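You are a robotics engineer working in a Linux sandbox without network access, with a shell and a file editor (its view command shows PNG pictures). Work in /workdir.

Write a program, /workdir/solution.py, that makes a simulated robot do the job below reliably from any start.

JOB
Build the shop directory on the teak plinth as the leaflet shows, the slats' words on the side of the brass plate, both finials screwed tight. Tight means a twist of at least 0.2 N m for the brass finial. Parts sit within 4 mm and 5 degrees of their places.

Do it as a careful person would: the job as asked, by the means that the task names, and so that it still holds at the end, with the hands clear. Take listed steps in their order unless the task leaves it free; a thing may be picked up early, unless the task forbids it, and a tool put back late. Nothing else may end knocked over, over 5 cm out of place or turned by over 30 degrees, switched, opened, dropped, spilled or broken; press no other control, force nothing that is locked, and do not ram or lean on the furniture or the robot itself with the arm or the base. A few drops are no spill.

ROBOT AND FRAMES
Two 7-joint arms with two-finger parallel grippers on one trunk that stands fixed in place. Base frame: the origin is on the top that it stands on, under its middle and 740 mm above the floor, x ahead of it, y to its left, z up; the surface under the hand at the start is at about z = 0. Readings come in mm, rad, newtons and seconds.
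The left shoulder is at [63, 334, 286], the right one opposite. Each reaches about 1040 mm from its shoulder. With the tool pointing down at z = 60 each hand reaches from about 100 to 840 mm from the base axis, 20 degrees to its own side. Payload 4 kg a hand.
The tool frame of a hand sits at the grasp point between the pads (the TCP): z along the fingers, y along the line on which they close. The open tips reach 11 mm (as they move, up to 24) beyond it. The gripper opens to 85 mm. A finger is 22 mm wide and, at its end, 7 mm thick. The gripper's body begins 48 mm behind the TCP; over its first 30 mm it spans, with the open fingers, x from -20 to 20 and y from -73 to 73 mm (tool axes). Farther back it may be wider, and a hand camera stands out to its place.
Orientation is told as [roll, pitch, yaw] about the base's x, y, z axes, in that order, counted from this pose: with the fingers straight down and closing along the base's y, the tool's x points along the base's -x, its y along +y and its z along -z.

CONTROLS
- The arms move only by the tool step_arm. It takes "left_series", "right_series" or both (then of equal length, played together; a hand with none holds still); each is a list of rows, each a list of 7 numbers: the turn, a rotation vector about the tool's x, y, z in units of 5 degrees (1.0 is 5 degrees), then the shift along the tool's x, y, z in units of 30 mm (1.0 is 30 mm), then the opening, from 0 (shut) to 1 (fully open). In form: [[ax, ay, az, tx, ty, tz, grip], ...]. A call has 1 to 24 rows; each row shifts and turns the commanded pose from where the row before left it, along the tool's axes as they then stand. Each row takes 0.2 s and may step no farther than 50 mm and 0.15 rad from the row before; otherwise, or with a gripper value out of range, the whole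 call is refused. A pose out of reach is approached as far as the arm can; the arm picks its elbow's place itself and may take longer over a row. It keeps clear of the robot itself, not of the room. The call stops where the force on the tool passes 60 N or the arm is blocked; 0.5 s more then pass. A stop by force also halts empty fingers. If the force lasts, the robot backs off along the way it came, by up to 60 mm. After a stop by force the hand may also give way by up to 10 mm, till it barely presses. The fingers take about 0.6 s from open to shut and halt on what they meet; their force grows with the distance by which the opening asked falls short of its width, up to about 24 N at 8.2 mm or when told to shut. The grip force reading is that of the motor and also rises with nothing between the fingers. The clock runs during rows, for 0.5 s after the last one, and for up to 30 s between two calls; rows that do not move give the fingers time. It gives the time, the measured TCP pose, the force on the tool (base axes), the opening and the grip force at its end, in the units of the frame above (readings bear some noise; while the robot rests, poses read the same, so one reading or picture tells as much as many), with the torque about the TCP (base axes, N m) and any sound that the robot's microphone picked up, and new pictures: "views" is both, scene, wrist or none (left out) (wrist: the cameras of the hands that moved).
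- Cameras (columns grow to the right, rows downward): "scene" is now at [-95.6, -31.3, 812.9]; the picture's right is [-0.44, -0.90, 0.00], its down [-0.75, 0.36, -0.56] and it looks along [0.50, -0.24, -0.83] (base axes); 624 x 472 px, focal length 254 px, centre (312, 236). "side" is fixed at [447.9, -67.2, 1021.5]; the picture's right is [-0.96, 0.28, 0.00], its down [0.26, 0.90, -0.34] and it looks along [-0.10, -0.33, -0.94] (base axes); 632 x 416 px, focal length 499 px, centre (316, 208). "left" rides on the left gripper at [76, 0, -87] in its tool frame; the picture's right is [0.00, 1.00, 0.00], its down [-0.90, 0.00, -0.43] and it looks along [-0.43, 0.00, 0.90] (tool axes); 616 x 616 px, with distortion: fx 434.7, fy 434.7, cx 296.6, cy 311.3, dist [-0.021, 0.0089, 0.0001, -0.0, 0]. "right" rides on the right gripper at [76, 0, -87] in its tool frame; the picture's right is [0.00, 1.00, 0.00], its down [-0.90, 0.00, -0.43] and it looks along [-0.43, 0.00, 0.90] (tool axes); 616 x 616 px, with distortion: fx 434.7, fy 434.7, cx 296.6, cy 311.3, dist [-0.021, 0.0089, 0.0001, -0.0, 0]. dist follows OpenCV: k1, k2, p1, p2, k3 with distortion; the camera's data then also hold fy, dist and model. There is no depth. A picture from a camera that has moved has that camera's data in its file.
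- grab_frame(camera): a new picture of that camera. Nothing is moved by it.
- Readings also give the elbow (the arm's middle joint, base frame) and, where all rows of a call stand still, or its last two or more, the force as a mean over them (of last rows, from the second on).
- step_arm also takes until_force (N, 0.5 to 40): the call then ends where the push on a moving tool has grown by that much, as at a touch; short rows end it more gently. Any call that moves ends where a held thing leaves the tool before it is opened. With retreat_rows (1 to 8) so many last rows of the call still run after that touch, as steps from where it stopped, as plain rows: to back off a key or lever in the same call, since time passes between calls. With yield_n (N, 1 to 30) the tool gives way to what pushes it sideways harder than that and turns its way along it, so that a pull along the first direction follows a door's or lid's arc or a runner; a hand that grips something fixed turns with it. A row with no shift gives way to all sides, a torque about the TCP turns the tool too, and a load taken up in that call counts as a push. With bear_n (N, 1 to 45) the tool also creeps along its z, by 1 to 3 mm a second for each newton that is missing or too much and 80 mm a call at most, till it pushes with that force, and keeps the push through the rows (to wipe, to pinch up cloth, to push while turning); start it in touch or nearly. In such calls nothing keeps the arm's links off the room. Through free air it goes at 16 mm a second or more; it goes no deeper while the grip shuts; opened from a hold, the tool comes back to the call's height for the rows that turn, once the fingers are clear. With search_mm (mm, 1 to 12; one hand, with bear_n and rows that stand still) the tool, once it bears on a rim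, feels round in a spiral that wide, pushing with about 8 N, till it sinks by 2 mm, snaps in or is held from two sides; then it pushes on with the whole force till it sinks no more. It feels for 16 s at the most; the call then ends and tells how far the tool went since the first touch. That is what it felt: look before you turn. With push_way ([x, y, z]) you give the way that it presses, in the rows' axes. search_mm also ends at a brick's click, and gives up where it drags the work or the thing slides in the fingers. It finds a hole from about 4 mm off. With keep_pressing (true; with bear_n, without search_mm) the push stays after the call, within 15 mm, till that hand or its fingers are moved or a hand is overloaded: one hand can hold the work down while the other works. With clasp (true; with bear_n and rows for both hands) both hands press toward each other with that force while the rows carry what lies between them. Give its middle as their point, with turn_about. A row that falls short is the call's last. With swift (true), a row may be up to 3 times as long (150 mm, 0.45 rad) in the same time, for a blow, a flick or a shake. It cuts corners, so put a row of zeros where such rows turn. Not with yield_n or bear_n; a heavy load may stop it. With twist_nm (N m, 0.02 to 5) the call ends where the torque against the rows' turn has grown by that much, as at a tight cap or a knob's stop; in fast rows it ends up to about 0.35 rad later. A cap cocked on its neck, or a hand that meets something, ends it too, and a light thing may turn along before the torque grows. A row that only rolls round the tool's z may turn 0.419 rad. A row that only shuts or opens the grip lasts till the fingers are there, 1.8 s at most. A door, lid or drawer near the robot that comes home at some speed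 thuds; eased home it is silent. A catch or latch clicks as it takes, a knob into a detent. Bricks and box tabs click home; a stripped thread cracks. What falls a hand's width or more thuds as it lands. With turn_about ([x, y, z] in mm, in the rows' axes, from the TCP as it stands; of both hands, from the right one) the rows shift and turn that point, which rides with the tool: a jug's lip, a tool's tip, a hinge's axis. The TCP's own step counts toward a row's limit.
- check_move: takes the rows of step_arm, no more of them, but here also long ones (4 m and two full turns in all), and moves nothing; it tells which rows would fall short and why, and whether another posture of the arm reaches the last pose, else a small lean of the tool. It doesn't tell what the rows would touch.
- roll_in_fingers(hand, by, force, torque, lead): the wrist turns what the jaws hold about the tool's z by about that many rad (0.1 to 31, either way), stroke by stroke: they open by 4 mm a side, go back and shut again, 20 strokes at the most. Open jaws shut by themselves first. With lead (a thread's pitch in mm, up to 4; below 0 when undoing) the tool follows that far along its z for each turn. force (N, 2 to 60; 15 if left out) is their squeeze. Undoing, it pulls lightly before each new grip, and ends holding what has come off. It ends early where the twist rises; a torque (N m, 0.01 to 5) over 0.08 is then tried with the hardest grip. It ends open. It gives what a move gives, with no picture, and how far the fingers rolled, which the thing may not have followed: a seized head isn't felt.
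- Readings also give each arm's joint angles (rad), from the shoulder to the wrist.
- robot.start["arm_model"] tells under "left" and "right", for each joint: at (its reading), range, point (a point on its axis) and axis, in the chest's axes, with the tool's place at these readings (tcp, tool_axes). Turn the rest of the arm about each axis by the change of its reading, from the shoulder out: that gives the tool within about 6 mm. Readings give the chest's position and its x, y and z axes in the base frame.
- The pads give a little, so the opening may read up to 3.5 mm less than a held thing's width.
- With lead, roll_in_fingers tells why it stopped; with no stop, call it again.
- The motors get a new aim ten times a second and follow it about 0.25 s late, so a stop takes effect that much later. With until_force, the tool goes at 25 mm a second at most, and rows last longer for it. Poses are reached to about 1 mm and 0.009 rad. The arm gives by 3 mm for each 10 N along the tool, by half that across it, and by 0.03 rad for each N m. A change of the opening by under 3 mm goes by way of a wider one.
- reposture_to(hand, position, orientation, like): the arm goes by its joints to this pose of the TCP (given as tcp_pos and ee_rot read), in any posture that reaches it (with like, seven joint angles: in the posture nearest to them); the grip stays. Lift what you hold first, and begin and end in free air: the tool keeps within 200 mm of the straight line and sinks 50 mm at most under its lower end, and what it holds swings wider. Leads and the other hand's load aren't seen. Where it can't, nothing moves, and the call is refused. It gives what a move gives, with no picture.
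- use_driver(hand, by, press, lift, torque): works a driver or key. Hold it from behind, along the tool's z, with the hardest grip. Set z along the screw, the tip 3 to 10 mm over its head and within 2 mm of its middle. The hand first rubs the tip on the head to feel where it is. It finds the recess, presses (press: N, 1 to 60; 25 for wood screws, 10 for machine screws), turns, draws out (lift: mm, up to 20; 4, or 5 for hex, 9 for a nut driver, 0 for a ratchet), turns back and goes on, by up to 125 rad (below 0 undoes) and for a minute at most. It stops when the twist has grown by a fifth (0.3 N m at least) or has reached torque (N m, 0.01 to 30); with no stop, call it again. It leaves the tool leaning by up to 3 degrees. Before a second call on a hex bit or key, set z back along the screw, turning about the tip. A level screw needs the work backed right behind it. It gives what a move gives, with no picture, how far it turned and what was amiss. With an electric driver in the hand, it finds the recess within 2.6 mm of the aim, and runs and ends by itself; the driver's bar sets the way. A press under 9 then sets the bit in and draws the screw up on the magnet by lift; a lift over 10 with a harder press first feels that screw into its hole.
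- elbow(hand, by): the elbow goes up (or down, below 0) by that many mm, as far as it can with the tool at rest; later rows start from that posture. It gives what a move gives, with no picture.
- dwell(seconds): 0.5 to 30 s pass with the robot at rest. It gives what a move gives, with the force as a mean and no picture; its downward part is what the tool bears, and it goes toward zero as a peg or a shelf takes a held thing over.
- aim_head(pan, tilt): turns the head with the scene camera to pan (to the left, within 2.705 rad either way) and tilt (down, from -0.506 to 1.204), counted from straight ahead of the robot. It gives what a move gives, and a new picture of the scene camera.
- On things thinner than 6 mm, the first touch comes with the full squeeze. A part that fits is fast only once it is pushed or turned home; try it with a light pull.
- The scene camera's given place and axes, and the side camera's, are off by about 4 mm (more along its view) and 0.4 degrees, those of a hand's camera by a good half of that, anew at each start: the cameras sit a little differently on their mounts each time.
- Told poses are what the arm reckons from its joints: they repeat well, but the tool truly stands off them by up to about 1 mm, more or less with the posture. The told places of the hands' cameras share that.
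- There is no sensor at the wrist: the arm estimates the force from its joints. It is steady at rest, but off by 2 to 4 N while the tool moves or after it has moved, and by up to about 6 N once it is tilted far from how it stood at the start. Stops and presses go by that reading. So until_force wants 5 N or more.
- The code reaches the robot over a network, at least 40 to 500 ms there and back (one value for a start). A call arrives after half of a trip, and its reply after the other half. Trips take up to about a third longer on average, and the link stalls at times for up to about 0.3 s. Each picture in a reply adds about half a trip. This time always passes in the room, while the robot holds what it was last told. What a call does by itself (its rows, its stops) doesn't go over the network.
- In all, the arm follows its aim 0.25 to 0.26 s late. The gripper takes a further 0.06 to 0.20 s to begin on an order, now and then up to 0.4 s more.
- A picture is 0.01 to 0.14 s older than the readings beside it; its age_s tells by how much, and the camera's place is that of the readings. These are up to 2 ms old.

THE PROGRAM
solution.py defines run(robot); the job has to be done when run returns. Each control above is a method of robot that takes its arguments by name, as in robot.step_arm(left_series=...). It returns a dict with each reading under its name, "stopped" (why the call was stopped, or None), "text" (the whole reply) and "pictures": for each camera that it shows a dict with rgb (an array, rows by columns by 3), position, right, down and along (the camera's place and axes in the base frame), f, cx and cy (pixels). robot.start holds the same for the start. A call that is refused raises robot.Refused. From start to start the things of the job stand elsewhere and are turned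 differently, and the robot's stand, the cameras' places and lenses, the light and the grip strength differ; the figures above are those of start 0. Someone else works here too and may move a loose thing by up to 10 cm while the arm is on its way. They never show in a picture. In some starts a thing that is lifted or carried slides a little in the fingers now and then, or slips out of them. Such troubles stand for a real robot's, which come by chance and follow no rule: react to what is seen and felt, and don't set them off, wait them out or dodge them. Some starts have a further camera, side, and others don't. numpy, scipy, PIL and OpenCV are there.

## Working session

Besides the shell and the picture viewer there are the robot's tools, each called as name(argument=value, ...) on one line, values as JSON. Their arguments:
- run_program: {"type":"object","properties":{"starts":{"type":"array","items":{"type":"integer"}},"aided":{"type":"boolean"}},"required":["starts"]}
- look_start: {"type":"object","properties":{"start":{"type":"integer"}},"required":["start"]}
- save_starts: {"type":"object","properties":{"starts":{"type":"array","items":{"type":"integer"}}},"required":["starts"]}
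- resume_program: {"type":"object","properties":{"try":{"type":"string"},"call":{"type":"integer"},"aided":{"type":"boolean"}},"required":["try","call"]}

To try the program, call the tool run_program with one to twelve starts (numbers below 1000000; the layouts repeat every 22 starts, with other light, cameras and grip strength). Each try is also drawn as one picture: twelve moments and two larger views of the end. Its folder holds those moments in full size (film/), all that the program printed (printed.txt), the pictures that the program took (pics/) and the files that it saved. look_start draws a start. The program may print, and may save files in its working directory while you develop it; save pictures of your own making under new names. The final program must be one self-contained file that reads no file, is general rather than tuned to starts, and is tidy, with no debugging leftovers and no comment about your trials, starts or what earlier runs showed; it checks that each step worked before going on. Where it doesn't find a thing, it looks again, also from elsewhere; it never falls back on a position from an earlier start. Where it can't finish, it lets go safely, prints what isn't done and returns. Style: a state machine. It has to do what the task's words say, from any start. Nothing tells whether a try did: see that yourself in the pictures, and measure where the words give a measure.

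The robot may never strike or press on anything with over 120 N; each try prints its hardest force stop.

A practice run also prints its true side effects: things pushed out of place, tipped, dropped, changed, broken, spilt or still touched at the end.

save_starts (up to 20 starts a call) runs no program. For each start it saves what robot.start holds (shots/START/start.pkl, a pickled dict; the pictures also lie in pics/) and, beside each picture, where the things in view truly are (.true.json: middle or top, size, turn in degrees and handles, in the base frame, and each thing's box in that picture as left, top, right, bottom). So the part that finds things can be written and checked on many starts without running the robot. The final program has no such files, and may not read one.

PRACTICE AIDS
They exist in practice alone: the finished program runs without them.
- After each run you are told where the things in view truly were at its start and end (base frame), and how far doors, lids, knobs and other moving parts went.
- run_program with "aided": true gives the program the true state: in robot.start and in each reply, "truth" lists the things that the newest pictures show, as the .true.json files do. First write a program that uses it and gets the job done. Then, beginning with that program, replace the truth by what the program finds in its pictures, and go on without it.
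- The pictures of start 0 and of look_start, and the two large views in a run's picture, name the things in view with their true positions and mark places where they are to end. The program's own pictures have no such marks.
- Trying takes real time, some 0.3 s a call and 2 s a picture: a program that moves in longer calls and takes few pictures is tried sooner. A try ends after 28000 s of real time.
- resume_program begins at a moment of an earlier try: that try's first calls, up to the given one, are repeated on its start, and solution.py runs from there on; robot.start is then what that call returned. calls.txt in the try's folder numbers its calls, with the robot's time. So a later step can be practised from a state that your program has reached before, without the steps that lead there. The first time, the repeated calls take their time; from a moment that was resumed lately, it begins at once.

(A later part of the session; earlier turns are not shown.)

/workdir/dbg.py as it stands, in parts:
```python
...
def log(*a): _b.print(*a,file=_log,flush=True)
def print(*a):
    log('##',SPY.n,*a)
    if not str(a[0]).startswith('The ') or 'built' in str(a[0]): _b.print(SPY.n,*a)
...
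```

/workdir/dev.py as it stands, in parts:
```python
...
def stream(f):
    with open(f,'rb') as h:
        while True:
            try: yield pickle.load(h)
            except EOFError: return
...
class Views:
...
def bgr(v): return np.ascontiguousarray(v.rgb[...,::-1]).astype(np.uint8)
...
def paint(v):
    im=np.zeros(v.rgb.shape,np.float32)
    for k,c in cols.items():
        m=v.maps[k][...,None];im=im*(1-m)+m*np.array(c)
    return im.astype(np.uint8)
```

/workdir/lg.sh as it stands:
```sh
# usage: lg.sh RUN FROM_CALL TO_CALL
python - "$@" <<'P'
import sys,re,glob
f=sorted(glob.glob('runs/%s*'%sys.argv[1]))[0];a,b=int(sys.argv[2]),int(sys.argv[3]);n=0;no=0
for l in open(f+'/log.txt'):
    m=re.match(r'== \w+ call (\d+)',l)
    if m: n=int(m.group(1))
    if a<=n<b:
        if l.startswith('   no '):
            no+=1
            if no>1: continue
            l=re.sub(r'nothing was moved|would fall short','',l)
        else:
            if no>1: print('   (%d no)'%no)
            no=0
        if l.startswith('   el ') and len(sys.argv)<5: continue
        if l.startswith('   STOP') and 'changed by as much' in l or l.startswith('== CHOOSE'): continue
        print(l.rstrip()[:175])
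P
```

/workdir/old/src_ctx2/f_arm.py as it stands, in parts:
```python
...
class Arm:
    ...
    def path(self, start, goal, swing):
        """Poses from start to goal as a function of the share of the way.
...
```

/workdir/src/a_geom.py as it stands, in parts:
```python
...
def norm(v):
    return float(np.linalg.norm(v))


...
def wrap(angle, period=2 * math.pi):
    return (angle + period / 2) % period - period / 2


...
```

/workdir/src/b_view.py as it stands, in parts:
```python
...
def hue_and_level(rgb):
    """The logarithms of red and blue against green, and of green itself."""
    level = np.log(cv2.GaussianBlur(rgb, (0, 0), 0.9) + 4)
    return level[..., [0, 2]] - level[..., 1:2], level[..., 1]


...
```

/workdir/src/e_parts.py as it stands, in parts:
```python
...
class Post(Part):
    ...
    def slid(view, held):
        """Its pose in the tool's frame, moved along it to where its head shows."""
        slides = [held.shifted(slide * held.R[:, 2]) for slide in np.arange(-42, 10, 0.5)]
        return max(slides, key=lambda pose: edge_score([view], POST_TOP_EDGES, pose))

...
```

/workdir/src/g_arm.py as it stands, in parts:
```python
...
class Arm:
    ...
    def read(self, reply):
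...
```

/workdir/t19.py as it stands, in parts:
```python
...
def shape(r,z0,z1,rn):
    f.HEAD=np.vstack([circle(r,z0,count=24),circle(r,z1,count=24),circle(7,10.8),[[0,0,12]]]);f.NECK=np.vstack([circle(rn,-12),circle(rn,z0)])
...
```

View /workdir/tmp/a.png

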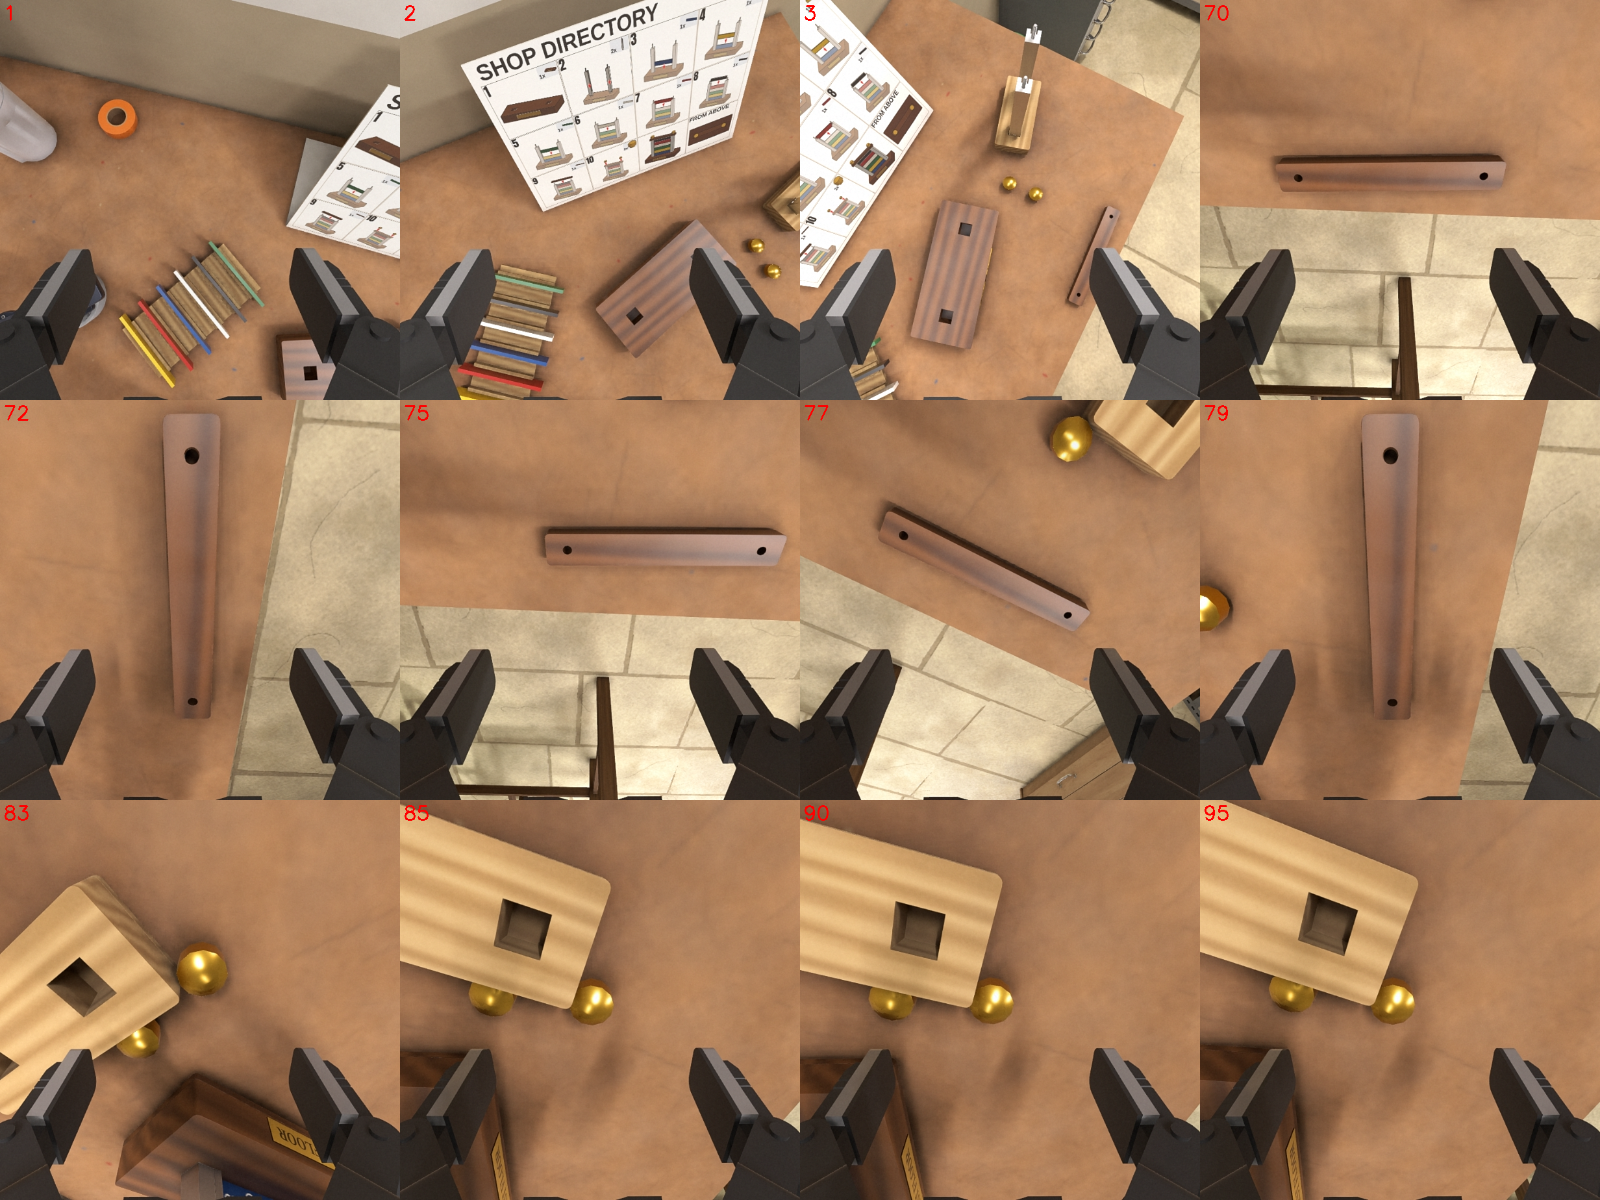

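```bash
cd /workdir && cat > t44.py <<'P'
from dev import *
V=Views('025_start26')
last=None
for i in range(0,64):
    t=[(t['name'],t['centre'],t['yaw']) for t in V.d[i]['truth'] if 'post holder' in t['name'] or 'finial' in t['name'] or ('holder' in t['name'] and t['centre'][2]>12)]
    if t and t!=last: print(i,V.d[i]['n'],V.d[i]['state'],V.d[i]['part'],t)
    last=t or last
P
python t44.py; sh lg.sh 025_start26 30 135 x | cut -c1-170 | grep -v "^   view" | head -90
```

```text
0 3 TAKE_STOCK None [('brass finial', [505.0, -500.0, 12.0], -54.0), ('brass finial', [470.0, -543.0, 12.0], -17.0), ('post holder', [637.0, -557.0, 16.0], -27.0)]
1 24 TAKE_STOCK None [('brass finial', [505.0, -500.0, 12.0], -54.0), ('brass finial', [470.0, -543.0, 12.0], -17.0)]
6 30 FIND_PLINTH None [('brass finial', [505.0, -500.0, 12.0], -54.0), ('brass finial', [470.0, -543.0, 12.0], -17.0), ('post holder', [637.0, -557.0, 16.0], -27.0)]
11 56 FIT first post [('brass finial', [505.0, -500.0, 12.0], -54.0), ('brass finial', [470.0, -543.0, 12.0], -17.0)]
17 79 LOCATE second post [('brass finial', [505.0, -500.0, 12.0], -54.0), ('brass finial', [470.0, -543.0, 12.0], -17.0), ('post holder', [637.0, -557.0, 16.0], -27.0)]
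20 106 FIT second post [('brass finial', [497.0, -497.0, 12.0], -66.0), ('brass finial', [465.0, -549.0, 12.0], -23.0), ('post holder', [551.0, -510.0, 16.0], 46.0)]
28 147 FIT blue slat [('brass finial', [497.0, -497.0, 12.0], -66.0), ('brass finial', [465.0, -549.0, 12.0], -23.0)]
29 155 FIT blue slat [('brass finial', [497.0, -497.0, 12.0], -66.0), ('brass finial', [465.0, -549.0, 12.0], -23.0), ('post holder', [551.0, -510.0, 16.0], 46.0)]
35 204 LOCATE yellow slat [('brass finial', [497.0, -497.0, 12.0], -66.0), ('brass finial', [465.0, -549.0, 12.0], -23.0)]
38 228 FIT yellow slat [('brass finial', [497.0, -497.0, 12.0], -66.0), ('brass finial', [465.0, -549.0, 12.0], -23.0), ('post holder', [551.0, -510.0, 16.0], 46.0)]
41 252 LOCATE green slat [('brass finial', [497.0, -497.0, 12.0], -66.0), ('brass finial', [465.0, -549.0, 12.0], -23.0)]
44 268 FIT green slat [('brass finial', [497.0, -497.0, 12.0], -66.0), ('brass finial', [465.0, -549.0, 12.0], -23.0), ('post holder', [551.0, -510.0, 16.0], 46.0)]
49 301 FIT white slat [('brass finial', [497.0, -497.0, 12.0], -66.0), ('brass finial', [465.0, -549.0, 12.0], -23.0)]
50 309 FIT white slat [('brass finial', [497.0, -497.0, 12.0], -66.0), ('brass finial', [465.0, -549.0, 12.0], -23.0), ('post holder', [551.0, -510.0, 16.0], 46.0)]
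60 390 FIT red slat [('brass finial', [497.0, -497.0, 12.0], -66.0), ('brass finial', [465.0, -549.0, 12.0], -23.0)]
61 398 FIT red slat [('brass finial', [497.0, -497.0, 12.0], -66.0), ('brass finial', [465.0, -549.0, 12.0], -23.0), ('post holder', [551.0, -510.0, 16.0], 46.0)]
== LOCATE call 37 t=62 cpu=7 first post
   el 39 step right tcp [ 598. -524.  260.] roll-53 elbow [ 312. -451.  600.] swivel -4 [-25.  42.  -5.  54.  -2.  88. -54.]
   el 42 step right tcp [ 590. -547.  260.] roll53 elbow [ 306. -480.  592.] swivel -20 [-30.  44. -25.  54.  21.  89.  44.]
   el 43 repo right tcp [ 589. -546.  260.] roll53 elbow [ 319. -429.  602.] swivel -1 [-20.  41.   0.  55.   5.  87.  53.]
  fit first post [ 601.7 -538.8  100.7] y-27.4 t0.0 +z m0.84 from [ 601.7 -538.6  100. ] y62.4 t0.0 +z TRUE d[-0.3  0.2  0.2] y-27 t0
== PLAN call 44 t=72 cpu=7 first post
== FIT call 45 t=72 cpu=7 first post
  pick right first post grasp [ 0.  0. 74.] lean0
   el 47 step right tcp [ 602. -539.  234.] roll83 elbow [ 306. -452.  605.] swivel -7 [-25.  41.  -8.  61.   6.  79.  80.]
   el 49 step right tcp [ 602. -538.  235.] roll83 elbow [ 306. -451.  605.] swivel -7 [-25.  41.  -8.  61.   6.  79.  80.]
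   el 50 step right tcp [ 601. -539.  205.] roll84 elbow [ 310. -455.  600.] swivel -7 [-25.  42.  -8.  65.   6.  74.  80.]
   el 51 step right tcp [ 601. -539.  174.] roll84 elbow [ 317. -459.  593.] swivel -7 [-25.  43.  -8.  67.   6.  70.  80.]
   push 51 [ 601.1 -539.3  174.5] short -0.2 F [2.  0.9 0. ]
   el 52 step right tcp [ 601. -539.  174.] roll84 elbow [ 317. -459.  593.] swivel -7 [-25.  43.  -8.  68.   6.  70.  81.]
   el 53 step right tcp [ 602. -539.  215.] roll84 elbow [ 309. -454.  602.] swivel -7 [-25.  41.  -9.  63.   6.  76.  81.]
  picked 53 22.1
   el 55 step right tcp [ 300. -319.  257.] roll59 elbow [  19. -325.  705.] swivel 2 [-14.  -5. -15. 121.  -1.  64.  62.]
   el 57 step right tcp [ 295. -328.  237.] roll61 elbow [  24. -326.  705.] swivel 2 [-15.  -5. -14. 125.  -1.  60.  64.]
   el 59 step right tcp [ 299. -322.  238.] roll59 elbow [  26. -327.  705.] swivel 2 [-15.  -4. -15. 124.  -1.  60.  63.]
   el 61 step right tcp [ 302. -316.  237.] roll58 elbow [  31. -328.  706.] swivel 2 [-14.  -4. -16. 124.  -1.  60.  61.]
   load share 0.96 d [ 0.  -0.4  0. ] [-0.1 -0.1 -0.1]
   plinth [ 370.2 -355.8   19.5] y-27.9 t0.0 +z socket d [-0.  -0.1  0. ]
   peck touch [ 300.4 -319.1  207.3]
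   el 63 step right tcp [ 300. -319.  211.] roll59 elbow [  47. -333.  706.] swivel 0 [-14.  -1. -16. 128.  -1.  54.  61.]
   steered 63 foot cam0.14 side0.11 dz3.7
   el 64 step right tcp [ 300. -319.  199.] roll59 elbow [  57. -335.  707.] swivel -0 [-14.  -0. -16. 129.  -0.  51.  61.]
   push 64 [ 300.1 -318.9  198.6] short 0.4 F [ 0.3 -1.2 -1. ] foot cam0.04 side-0.05 dz-8.7
   pecked True
   el 65 step right tcp [ 301. -319.  178.] roll59 elbow [  76. -340.  706.] swivel -1 [-13.   3. -16. 132.   1.  46.  59.]
   push 65 [ 301.  -319.4  177.5] short 5.8 F [ 0.4 -0.2 -1. ]
   el 66 step right tcp [ 301. -319.  177.] roll59 elbow [  76. -340.  706.] swivel -1 [-13.   3. -16. 132.   1.  46.  59.]
   el 67 step right tcp [ 301. -319.  255.] roll59 elbow [  19. -326.  705.] swivel 2 [-14.  -5. -14. 122.  -2.  63.  63.]
== LOCATE call 67 t=104 cpu=8 first post
   el 68 step right tcp [ 301. -319.  255.] roll59 elbow [  19. -326.  705.] swivel 2 [-14.  -5. -14. 122.  -2.  63.  63.]
   el 70 step right tcp [ 291. -307.  262.] roll-52 elbow [  29. -325.  705.] swivel 2 [-20.  -4. -18. 119.  -6.  69. -47.]
   el 71 repo right tcp [ 291. -307.  262.] roll-52 elbow [  28. -332.  705.] swivel 1 [ -6.  -4.  -5. 120.  -5.  69. -48.]
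   el 74 step right tcp [ 293. -331.  263.] roll51 elbow [  28. -337.  705.] swivel 0 [  3.  -4.  -3. 120.   5.  68.  51.]
  fit first post [ 300.6 -318.6  103.7] y-27.6 t0.0 +z m0.88 from [ 300.3 -318.9  102.4] y-27.9 t0.0 +z TRUE d[0.6 0.4 0.2] y-28 t0
## 75 The first post is in place.
== LOCATE call 75 t=117 cpu=9 second post
   el 77 step right tcp [ 667. -549.  254.] roll-59 elbow [ 377. -383.  557.] swivel 22 [ -8.  49.  28.  43. -17.  88. -49.]
   el 78 repo right tcp [ 667. -549.  254.] roll-59 elbow [ 359. -429.  565.] swivel -0 [-17.  48.   1.  42.   4.  87. -58.]
   el 82 step right tcp [ 668. -589.  258.] roll91 elbow [ 379. -479.  517.] swivel -19 [-24.  57. -19.  25.  22.  99.  88.]
   el 84 step right tcp [ 669. -591.  259.] roll93 elbow [ 379. -480.  515.] swivel -20 [-24.  57. -19.  25.  22.  99.  90.]
   el 85 repo right tcp [ 669. -591.  259.] roll93 elbow [ 385. -457.  520.] swivel -2 [-21.  56.   0.  25.   6.  98.  94.]
  fit second post [ 672.5 -575.2  101. ] y-27.0 t0.0 +z m0.90 from [ 673.7 -576.1  100. ] y74.0 t0.0 +z TRUE d[-0.5  0.8  0.5] y-27 t0
== PLAN call 86 t=134 cpu=9 second post
== FIT call 87 t=134 cpu=9 second post
  pick right second post grasp [ 0.  0. 74.] lean0
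   el 90 step right tcp [ 672. -565.  240.] roll-55 elbow [ 389. -440.  525.] swivel 13 [-18.  55.  17.  31. -15.  95. -50.]
   el 92 step right tcp [ 672. -576.  235.] roll-96 elbow [ 394. -434.  520.] swivel 19 [-16.  56.  23.  31. -19.  95. -89.]
   el 93 repo right tcp [ 672. -575.  235.] roll-96 elbow [ 382. -462.  523.] swivel -0 [-21.  56.   2.  30.  -2.  94. -94.]
   el 95 step right tcp [ 672. -575.  235.] roll-96 elbow [ 381. -461.  523.] swivel 0 [-21.  56.   2.  31.  -2.  94. -94.]
   el 96 step right tcp [ 672. -576.  205.] roll-96 elbow [ 380. -465.  524.] swivel -2 [-22.  56.  -0.  36.   0.  89. -95.]
   el 97 step right tcp [ 672. -576.  175.] roll-96 elbow [ 382. -466.  521.] swivel -2 [-22.  56.   0.  41.   0.  84. -95.]
   push 97 [ 672.3 -576.   174.9] short -0.1 F [-0.3  0.4  0.4]
   el 98 step right tcp [ 673. -576.  175.] roll-96 elbow [ 381. -464.  523.] swivel -2 [-22.  56.   0.  41.   0.  83. -96.]
   el 99 step right tcp [ 673. -575.  215.] roll-96 elbow [ 379. -463.  526.] swivel -1 [-22.  55.   0.  35.  -0.  90. -95.]
  picked 99 22.1
   el 102 step right tcp [ 498. -424.  248.] roll32 elbow [ 202. -441.  666.] swivel -17 [-36.  26. -35.  90.  16.  69.  19.]
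   el 104 step right tcp [ 440. -393.  257.] roll71 elbow [ 151. -432.  684.] swivel -18 [-45.  19. -47.  99.  15.  68.  56.]
   TEXT 105 right hand out of reach, approached as far as the arm can: row 1
   el 105 elbo right tcp [ 440. -393.  257.] roll71 elbow [ 151. -410.  689.] swivel -13 [-38.  17. -37. 100.  11.  67.  60.]
   el 107 step right tcp [ 435. -402.  272.] roll72 elbow [ 141. -407.  692.] swivel -12 [-40.  16. -37.  98.  10.  69.  63.]
   el 109 step right tcp [ 438. -396.  272.] roll71 elbow [ 144. -406.  691.] swivel -12 [-39.  16. -37.  98.  10.  69.  61.]
   el 111 step right tcp [ 442. -389.  272.] roll70 elbow [ 148. -407.  690.] swivel -13 [-38.  17. -37.  98.  11.  69.  60.]
   load share 0.97 d [-0.2 -0.8  1. ] [0.  0.1 0.2]
   plinth [ 370.1 -355.9   19.5] y-27.9 t0.0 +z socket d [0.1 0.1 0. ]
   peck touch [ 439.6 -393.4  240.8]
   el 113 step right tcp [ 440. -393.  244.] roll71 elbow [ 156. -413.  687.] swivel -13 [-38.  18. -37. 101.  12.  65.  60.]
   el 114 step right tcp [ 440. -394.  244.] roll71 elbow [ 155. -412.  687.] swivel -13 [-38.  18. -37. 101.  12.  65.  60.]
   el 115 step right tcp [ 440. -394.  244.] roll71 elbow [ 156. -412.  687.] swivel -13 [-38.  18. -37. 101.  12.  65.  60.]
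   steered 115 foot cam-0.11 side-0.44 dz3.6
   el 116 step right tcp [ 439. -393.  232.] roll71 elbow [ 161. -415.  685.] swivel -13 [-37.  19. -36. 103.  12.  63.  59.]
   push 116 [ 439.2 -393.3  231.9] short 0.4 F [-0.2 -1.6 -2.3] foot cam-0.21 side0.18 dz-8.9
   pecked True
   el 117 step right tcp [ 440. -393.  211.] roll71 elbow [ 171. -420.  682.] swivel -14 [-36.  20. -35. 105.  14.  59.  58.]
   push 117 [ 440.1 -393.   210.9] short 5.7 F [-1.  -0.1 -0.2]
   el 118 step right tcp [ 440. -393.  211.] roll71 elbow [ 171. -420.  682.] swivel -14 [-36.  20. -35. 105.  14.  59.  58.]
   el 119 step right tcp [ 439. -393.  288.] roll71 elbow [ 140. -400.  693.] swivel -11 [-38.  15. -36.  96.  10.  72.  62.]
== LOCATE call 119 t=180 cpu=10 second post
   el 120 step right tcp [ 439. -393.  288.] roll71 elbow [ 140. -401.  693.] swivel -12 [-38.  15. -36.  96.  10.  72.  62.]
   el 121 repo right tcp [ 440. -393.  288.] roll71 elbow [ 144. -353.  698.] swivel -1 [-12.  12.  -3.  96.   1.  71.  71.]
   el 123 step right tcp [ 433. -380.  263.] roll-52 elbow [ 167. -336.  693.] swivel 4 [  0.  14.  15.  99.  -8.  71. -46.]
   el 124 repo right tcp [ 432. -380.  262.] roll-52 elbow [ 163. -352.  693.] swivel 1 [ -9.  14.   3.  98.  -6.  71. -49.]
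   el 127 step right tcp [ 430. -403.  262.] roll53 elbow [ 163. -372.  692.] swivel -5 [-19.  16. -15.  98.   9.  71.  47.]
   el 128 repo right tcp [ 430. -403.  263.] roll53 elbow [ 164. -352.  693.] swivel -1 [-9. 15. -2. 98.  5. 71. 51.]
  fit second post [ 440.1 -392.5  103.6] y152.3 t0.0 +z m0.90 from [ 439.9 -392.9  102.4] y152.1 t0.0 +z TRUE d[0.1 0.5 0.1] y152 t0
## 129 The second post is in place.
== LOCATE call 129 t=196 cpu=10 blue slat
```

```bash
cd /workdir && ls runs/025_start26 runs/025_start26/film; sed -n 95,108p runs/025_start26/calls.txt | cut -c1-250; grep -c . runs/025_start26/printed.txt; for r in runs/025_start*; do echo $r; python - $r <<'P'
import sys,re
L=open(sys.argv[1]+'/log.txt').read().split('\n')
for i,l in enumerate(L):
    if l.startswith('   peck touch') :
        z=float(l.strip(' ]').split()[-1])
        if 195<z<243 and 'finial' not in [x for x in L[:i] if x.startswith('==')][-1]: print('  slide %.0f'%(z-207.3),end='')
print()
P
done
```

```text
runs/025_start26:
calls.txt
film
film.png
log.txt
pics
printed.txt
snaps.pkl
solution.py
views.pkl

runs/025_start26/film:
00_0s.png
01_57s.png
02_110s.png
03_158s.png
04_254s.png
05_396s.png
06_612s.png
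07_798s.png
08_989s.png
09_1172s.png
10_1460s.png
11_1776s.png
95 145.6 s step_arm
96 146.8 s step_arm
97 149.2 s step_arm
98 150.4 s step_arm
99 152.6 s step_arm
100 152.8 s check_move
101 152.9 s check_move
102 158.3 s step_arm
103 158.4 s check_move
104 160.6 s step_arm
105 161.8 s elbow
106 161.9 s grab_frame
107 163.8 s step_arm
108 163.9 s grab_frame
14
runs/025_start14
  slide 1  slide 3
runs/025_start25
  slide 3  slide 1
runs/025_start26
  slide 0  slide 34
runs/025_start29
  slide -0  slide -0
runs/025_start30
  slide 0  slide 2
runs/025_start34
  slide 0  slide 1
runs/025_start35
  slide 1  slide 1
runs/025_start39
  slide 3  slide 1
runs/025_start41

runs/025_start42
  slide 0  slide -0
runs/025_start54
  slide 1  slide 1
runs/025_start62
```

```bash
cd /workdir && python - <<'P'
import cv2,numpy as np
from dev import *
a=cv2.imread('runs/025_start26/film/03_158s.png');print(a.shape)
V=Views('025_start26')
ims=[cv2.resize(bgr(V[i]),(480,480)) for i in (19,20)]
a=cv2.resize(a,(int(a.shape[1]*480/a.shape[0]),480))
cv2.imwrite('tmp/a.png',np.hstack([a]+ims))
P
```

```text
(400, 640, 3)
```

View /workdir/tmp/a.png

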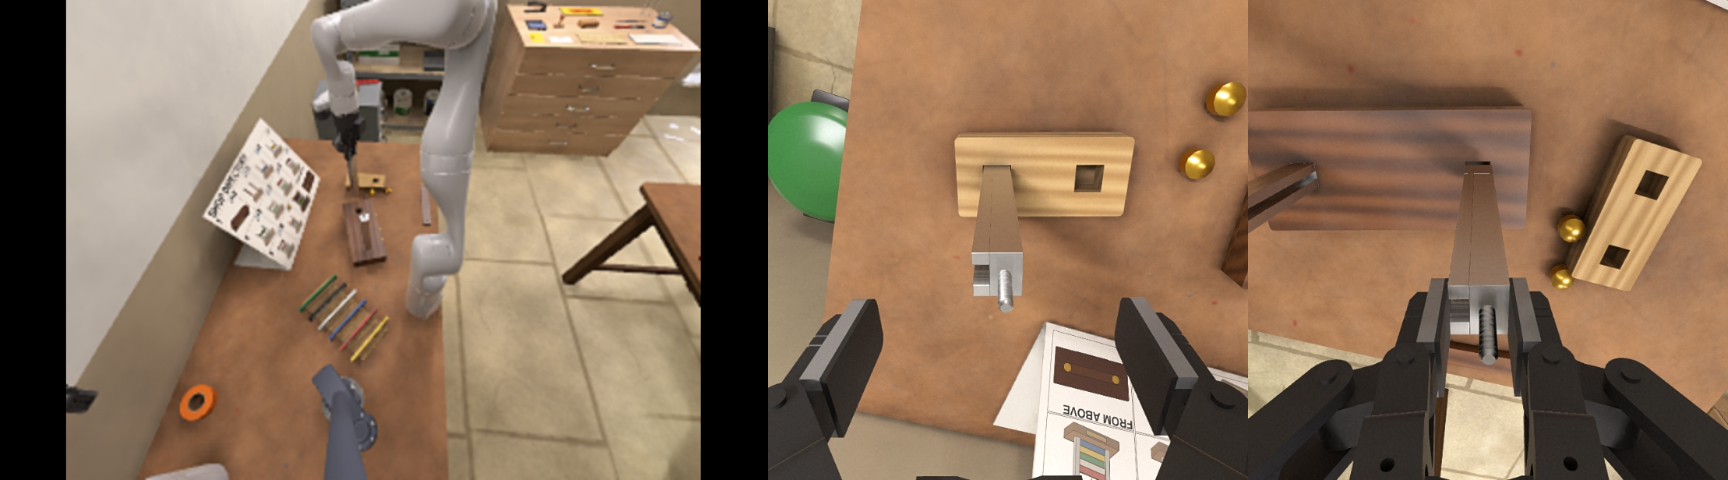

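```bash
cd /workdir && cat > t45.py <<'P'
from dev import *
import os
for r in sorted(glob.glob('runs/%s*'%sys.argv[1])):
    if not os.path.exists(r+'/views.pkl'): continue
    last={};out=[]
    for i,d in enumerate(stream(r+'/views.pkl')):
        for t in d['truth'] or []:
            n=t['name']
            if not any(k in n for k in('holder','rack','leaflet','tape','plinth')): continue
            c=np.array(t['centre'])
            if n in last and (norm(c-last[n][0])>4 or abs(wrap(t['yaw']-last[n][1],360))>4): out.append('%s %.0fmm %.0fdeg views %d-%d %s/%s'%(n,norm(c-last[n][0]),wrap(t['yaw']-last[n][1],360),last[n][2],i,d['state'],d['part']))
            last[n]=(c,t['yaw'],i)
    print(r,out)
P
python t45.py '02[1-5]'
```

```text
runs/021_start0 []
runs/021_start1 []
runs/021_start2 []
runs/021_start28 []
runs/021_start30 []
runs/021_start32 []
runs/021_start37 []
runs/021_start38 []
runs/021_start4 []
runs/021_start40 []
runs/021_start43 []
runs/021_start9 ['directory leaflet 6mm 0deg views 80-81 REGRASP/blue slat']
runs/022_start0 []
runs/022_start1 []
runs/022_start11 []
runs/022_start14 []
runs/022_start2 []
runs/022_start21 []
runs/022_start28 []
runs/022_start30 ['post holder 110mm 8deg views 10-11 FIT/first post', 'slat holder 20mm -1deg views 73-74 LOCATE/yellow slat']
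runs/022_start37 []
runs/022_start43 []
runs/022_start5 []
runs/022_start9 []
runs/023_start1 []
runs/023_start30 []
runs/023_start9 []
runs/024_start1 []
runs/024_start14 []
runs/024_start30 []
runs/024_start9 []
runs/025_start14 []
runs/025_start25 []
runs/025_start26 ['post holder 98mm 73deg views 19-20 FIT/second post', 'post holder 4mm -2deg views 121-122 FIND_PLINTH/second finial']
runs/025_start29 []
runs/025_start30 []
runs/025_start34 []
runs/025_start35 []
runs/025_start39 []
runs/025_start41 []
runs/025_start42 []
runs/025_start54 []
runs/025_start62 []
```

```bash
cd /workdir && sh lg.sh 022_start30 30 110 x | cut -c1-170 | grep -n "" | sed -n 1,60p; grep -h "load share" runs/02[2-5]*/log.txt | awk '{print}' | python -c "
import sys,re,numpy as np
v=[]
for l in sys.stdin:
    m=re.findall(r'-?\d+\.?\d*',l);v.append([float(x) for x in m[:7]])
v=np.array(v);print(len(v),np.sort(np.abs(v[:,3]))[-25:])"
```

```text
1:== FIND_PLINTH call 32 t=46 cpu=5
2:   el 34 step right tcp [ 370. -356.  244.] roll58 elbow [  87. -352.  705.] swivel -3 [-29.   5. -23. 114.  -0.  60.  58.]
3:   el 35 repo right tcp [ 370. -356.  244.] roll58 elbow [  88. -342.  706.] swivel -1 [-12.   4.  -5. 115.  -2.  60.  60.]
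4:   view 6 call 36 right [ 369.7 -356.3  244.3] lean3 roll58
5:   el 39 step right tcp [ 302. -418.  237.] roll-68 elbow [  59. -335.  707.] swivel -0 [-19.  -0.   9. 121.  -7.  62. -63.]
6:   el 41 step right tcp [ 312. -432.  235.] roll-96 elbow [  52. -333.  707.] swivel -1 [-21.  -1.  11. 123. -10.  57. -90.]
7:   view 7 call 42 right [ 312.3 -431.9  234.8] lean9 roll-96
8:  fit plinth [ 353.9 -376.5   19.5] y141.8 t0.0 +z m0.77 from [ 354.4 -376.4   19.5] y142.3 t0.0 +z TRUE d[-0.1  0.5 -0.5] y-38 t0
9:== LOCATE call 42 t=64 cpu=5 first post
10:   el 44 step right tcp [ 591. -517.  260.] roll-53 elbow [ 314. -422.  608.] swivel 4 [-19.  40.   8.  58. -10.  87. -49.]
11:   view 8 call 45 right [ 590.7 -517.2  260.2] lean6 roll-53
12:   el 47 step right tcp [ 582. -540.  261.] roll53 elbow [ 306. -451.  605.] swivel -10 [-25.  41. -13.  57.  13.  87.  48.]
13:   view 9 call 48 right [ 582.1 -539.5  260.8] lean6 roll53
14:  fit first post [ 595.1 -532.9  100.4] y-61.9 t0.0 +z m0.88 from [ 594.4 -531.7  100. ] y29.9 t0.0 +z TRUE d[ 0.1  0.1 -0.1] y-62 t0
15:== PLAN call 48 t=72 cpu=5 first post
16:== FIT call 49 t=72 cpu=5 first post
17:  pick right first post grasp [ 0.  0. 80.] lean0
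18:   el 51 step right tcp [ 596. -533.  241.] roll49 elbow [ 295. -458.  610.] swivel -11 [-27.  40. -13.  62.   9.  79.  44.]
19:   view 10 call 52 right [ 595.5 -532.8  240.8] lean0 roll49
20:   el 53 step right tcp [ 595. -533.  241.] roll49 elbow [ 295. -458.  611.] swivel -11 [-27.  40. -13.  62.   9.  79.  44.]
21:   el 54 step right tcp [ 595. -532.  211.] roll48 elbow [ 300. -461.  606.] swivel -10 [-27.  41. -13.  66.   9.  74.  43.]
22:   el 55 step right tcp [ 595. -532.  180.] roll48 elbow [ 308. -464.  598.] swivel -10 [-27.  42. -13.  69.   9.  69.  43.]
23:   push 55 [ 595.3 -532.4  180.3] short -0.1 F [1.3 0.4 0.9]
24:   el 56 step right tcp [ 595. -532.  180.] roll48 elbow [ 308. -464.  599.] swivel -10 [-27.  42. -13.  69.   9.  69.  43.]
25:   el 57 step right tcp [ 595. -533.  220.] roll48 elbow [ 299. -459.  608.] swivel -10 [-27.  40. -13.  65.   8.  75.  43.]
26:  picked 57 22.0
27:   el 59 step right tcp [ 286. -336.  243.] roll52 elbow [   8. -311.  703.] swivel 4 [-26.  -7. -21. 125.  -3.  61.  58.]
28:   el 60 step right tcp [ 286. -336.  243.] roll52 elbow [  11. -312.  703.] swivel 4 [-26.  -7. -21. 125.  -3.  61.  58.]
29:   view 11 call 61 right [ 286.1 -336.2  243.2] lean0 roll52
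30:   el 62 step right tcp [ 292. -330.  247.] roll50 elbow [  11. -313.  703.] swivel 4 [-25.  -7. -22. 124.  -2.  61.  56.]
31:   view 12 call 63 right [ 292.2 -329.5  246.8] lean1 roll50
32:   el 64 step right tcp [ 295. -326.  247.] roll48 elbow [  16. -316.  704.] swivel 4 [-24.  -6. -23. 123.  -2.  62.  54.]
33:   view 13 call 65 right [ 295.  -325.7  246.6] lean1 roll48
34:## 65 Trouble: the first post does not sit in the fingers as it should.
35:== RECOVER call 65 t=92 cpu=6 first post
36:   el 66 step left tcp [160. 219. 471.] roll-0 elbow [-57. 424. 679.] swivel -8 [ 36. -21.  -5.  92.  -2. 109.   8.]
37:   el 67 step right tcp [ 294. -325.  252.] roll50 elbow [  15. -316.  704.] swivel 4 [-25.  -6. -22. 122.  -3.  63.  56.]
38:## 67 Trouble: the first post slipped out of the fingers.
39:== RECOVER call 67 t=94 cpu=6 first post
40:   el 68 step left tcp [160. 219. 471.] roll-0 elbow [-57. 424. 679.] swivel -8 [ 36. -21.  -5.  92.  -2. 109.   8.]
41:   el 69 step right tcp [ 294. -325.  252.] roll50 elbow [  16. -316.  704.] swivel 4 [-25.  -6. -22. 122.  -3.  64.  56.]
42:== FIND_PLINTH call 69 t=97 cpu=6 first post
43:   el 70 step right tcp [ 294. -325.  252.] roll50 elbow [  16. -316.  704.] swivel 4 [-25.  -6. -22. 122.  -3.  64.  56.]
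44:   el 71 repo right tcp [ 294. -325.  253.] roll50 elbow [  15. -336.  704.] swivel 0 [  1.  -6.   0. 123.  -0.  63.  52.]
45:   el 74 step right tcp [ 294. -404.  238.] roll-70 elbow [  43. -330.  706.] swivel -1 [-18.  -2.   8. 123.  -7.  62. -65.]
46:   el 76 step right tcp [ 310. -431.  235.] roll-97 elbow [  51. -332.  707.] swivel -1 [-22.  -1.  10. 123. -10.  58. -91.]
47:   view 14 call 77 right [ 310.3 -431.   234.8] lean9 roll-97
48:   el 80 step right tcp [ 352. -389.  243.] roll29 elbow [  81. -340.  706.] swivel -0 [-12.   3.  -0. 116.  -0.  61.  31.]
49:   el 82 step right tcp [ 370. -356.  244.] roll58 elbow [  87. -341.  706.] swivel -1 [-11.   4.  -4. 115.  -3.  60.  61.]
50:   view 15 call 83 right [ 369.8 -356.5  244.5] lean3 roll58
51:  fit plinth [ 354.2 -376.5   19.5] y-38.2 t0.0 +z m0.76 from [ 353.9 -376.5   19.5] y-38.2 t0.0 +z TRUE d[ 0.2  0.5 -0.5] y-38 t0
52:== LOCATE call 83 t=116 cpu=6 first post
53:   el 85 step right tcp [ 283. -316.  263.] roll-51 elbow [  19. -328.  705.] swivel 1 [-10.  -6.  -6. 121.  -6.  69. -47.]
54:   view 16 call 86 right [ 283.4 -316.   263.3] lean6 roll-51
55:   el 88 step right tcp [ 284. -339.  263.] roll51 elbow [  17. -336.  704.] swivel 1 [  1.  -6.  -3. 121.   5.  69.  51.]
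56:   view 17 call 89 right [ 283.7 -339.3  263.3] lean6 roll51
57:  fit first post [ 199.  -392.6   11. ] y169.6 t0.0 -x m0.95 from [ 292.1 -327.7  102.4] y-38.2 t0.0 +z TRUE d[-1.1  0.3  0. ] y-158 t90
58:   el 91 step right tcp [ 223. -369.  188.] roll48 elbow [  10. -332.  704.] swivel -0 [ -4.  -7.   2. 138.   6.  53.  46.]
59:   view 18 call 92 right [ 222.8 -369.4  188.2] lean6 roll48
60:   el 94 step right tcp [ 207. -424.  187.] roll-37 elbow [  25. -319.  705.] swivel -2 [-26.  -5.  13. 137.  -3.  53. -35.]
195 [ 3.3  3.3  3.3  3.4  3.4  3.5  3.5  3.6  3.6  3.9  3.9  4.   4.1  4.1
  4.1  4.1  4.2  4.3  4.5  4.6  4.7 10.8 13.8 15.2 27.9]
```

```bash
cd /workdir
cat > t46.py <<'P'
from dev import *
import os
for r in sorted(glob.glob('runs/02[125]*')):
    L=open(r+'/log.txt').read()
    T={}
    for k,d in enumerate(stream(r+'/views.pkl')):
        for t in d['truth'] or []: T.setdefault(t['name'],t)
        if k>6: break
    s=r[5:]
    for nm,tn in (('post holder','post holder'),('slat rack','slat holder')):
        m=re.search(r'stock %s \[(.*?)\] y(\S+)'%nm,L)
        if m and tn in T:
            p=np.array(m.group(1).split(),float);s+='  %s d=%s dy=%.0f'%(nm,np.round((p-T[tn]['centre'])[:2]),wrap(float(m.group(2))-T[tn]['yaw']+90*(tn=='slat holder'),180))
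        else: s+='  %s %s'%(nm,'none' if not m else 'notruth')
    print(s)
V=Views('025_start41')
ims=[np.vstack([cv2.resize(bgr(V[i]),(400,400)),cv2.resize(paint(V[i]),(400,400))]) for i in (3,4,5,8)]
cv2.imwrite('tmp/a.png',np.hstack(ims))
P
python t46.py
```

```text
021_start0  post holder d=[ 8. -5.] dy=0  slat rack d=[ 0. -1.] dy=1
021_start1  post holder d=[ 3. -7.] dy=-0  slat rack d=[ 0. -2.] dy=1
021_start2  post holder d=[ 8. -6.] dy=0  slat rack d=[3. 2.] dy=-0
021_start28  post holder d=[ 2. -1.] dy=-0  slat rack d=[0. 1.] dy=0
021_start30  post holder d=[ 4. -0.] dy=2  slat rack d=[1. 2.] dy=-0
021_start32  post holder d=[13. -6.] dy=0  slat rack d=[-0. -1.] dy=0
021_start37  post holder d=[10. -4.] dy=-1  slat rack d=[1. 0.] dy=0
021_start38  post holder d=[ 9. -4.] dy=-1  slat rack d=[1. 3.] dy=-0
021_start4  post holder d=[12. -6.] dy=0  slat rack d=[-1. -0.] dy=1
021_start40  post holder d=[ 2. -2.] dy=-0  slat rack d=[0. 0.] dy=0
021_start43  post holder d=[2. 0.] dy=0  slat rack d=[-2.  1.] dy=0
021_start9  post holder d=[ 5. -1.] dy=-2  slat rack d=[-1.  2.] dy=-0
022_start0  post holder d=[ 6. -3.] dy=-0  slat rack d=[ 1. -0.] dy=0
022_start1  post holder d=[ 4. -8.] dy=0  slat rack d=[-0. -2.] dy=0
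022_start11  post holder d=[13. -6.] dy=1  slat rack d=[0. 4.] dy=-0
022_start14  post holder d=[-0. -5.] dy=-0  slat rack d=[-0. -1.] dy=0
022_start2  post holder d=[ 8. -6.] dy=0  slat rack d=[3. 2.] dy=-0
022_start21  post holder d=[ 5. -0.] dy=1  slat rack d=[-2.  1.] dy=1
022_start28  post holder d=[ 3. -1.] dy=0  slat rack d=[1. 1.] dy=0
022_start30  post holder d=[ 4. -0.] dy=2  slat rack d=[2. 3.] dy=-0
022_start37  post holder d=[10. -2.] dy=-2  slat rack d=[-0.  1.] dy=-0
022_start43  post holder d=[1. 0.] dy=0  slat rack d=[-2.  1.] dy=0
022_start5  post holder d=[10. -7.] dy=2  slat rack notruth
022_start9  post holder d=[ 3. -1.] dy=0  slat rack d=[-1.  1.] dy=-1
025_start14  post holder d=[-1. -6.] dy=-0  slat rack d=[-1. -1.] dy=0
025_start25  post holder d=[ 7. -3.] dy=-0  slat rack d=[ 1. -3.] dy=1
025_start26  post holder d=[14. -7.] dy=0  slat rack d=[-1.  0.] dy=1
025_start29  post holder d=[ 9. -6.] dy=3  slat rack notruth
025_start30  post holder d=[ 4. -0.] dy=1  slat rack d=[2. 3.] dy=-0
025_start34  post holder d=[10. -2.] dy=3  slat rack d=[-0. -0.] dy=0
025_start35  post holder d=[13. -6.] dy=-0  slat rack d=[ 6. 25.] dy=-1
025_start39  post holder d=[10. -0.] dy=1  slat rack d=[ 2. -0.] dy=-0
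025_start41  post holder d=[341.  42.] dy=5  slat rack notruth
025_start42  post holder d=[ 4. -2.] dy=1  slat rack d=[-2. -1.] dy=-2
025_start54  post holder d=[12. -5.] dy=0  slat rack d=[1. 0.] dy=0
025_start62  post holder d=[ 4. -1.] dy=2  slat rack d=[2. 2.] dy=0
```

View /workdir/tmp/a.png

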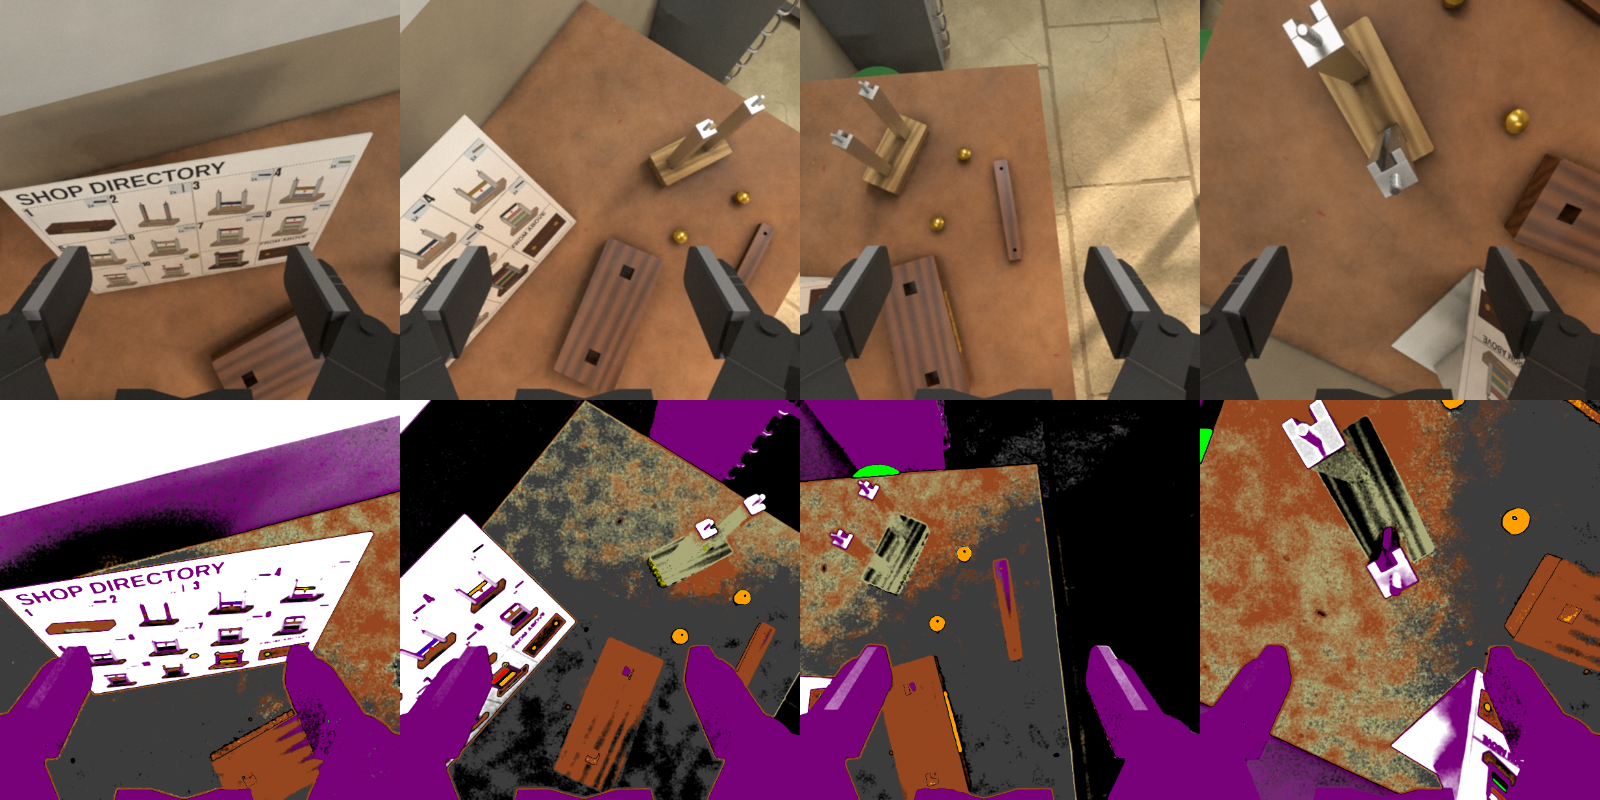

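```bash
cd /workdir && cat > t47.py <<'P'
from dev import *
V=Views(sys.argv[1]);ids=eval(sys.argv[2])
rows=[[],[],[]]
for i in ids:
    v=V[i];h,l=hue_and_level(v.rgb);h=cv2.GaussianBlur(h-v.table_hue,(0,0),1.5)
    rows[0].append(cv2.resize(bgr(v),(330,330)))
    for k in (0,1):
        rows[k+1].append(cv2.resize(cv2.applyColorMap(np.clip(128+h[...,k]*128/0.2,0,255).astype(np.uint8),cv2.COLORMAP_JET),(330,330)))
cv2.imwrite('tmp/a.png',np.vstack([np.hstack(r) for r in rows]))
v=V[ids[-1]];h,l=hue_and_level(v.rgb);h=cv2.GaussianBlur(h-v.table_hue,(0,0),2);print(v.table_hue)
for x in range(20,616,60): print(x,h[260,x],l[260,x].round(2))
P
python t47.py 025_start41 '[1,2,4,5,8]'
```

```text
[ 0.4 -0.4]
20 [-0.07  0.04] 4.61
80 [-0.07  0.05] 4.64
140 [-0.08  0.05] 4.7
200 [-0.06  0.03] 4.68
260 [-0.29  0.29] 4.97
320 [-0.35  0.34] 5.0
380 [-0.04  0.03] 4.54
440 [-0.01 -0.  ] 4.61
500 [ 0.   -0.02] 4.42
560 [-0.04  0.15] 4.25
```

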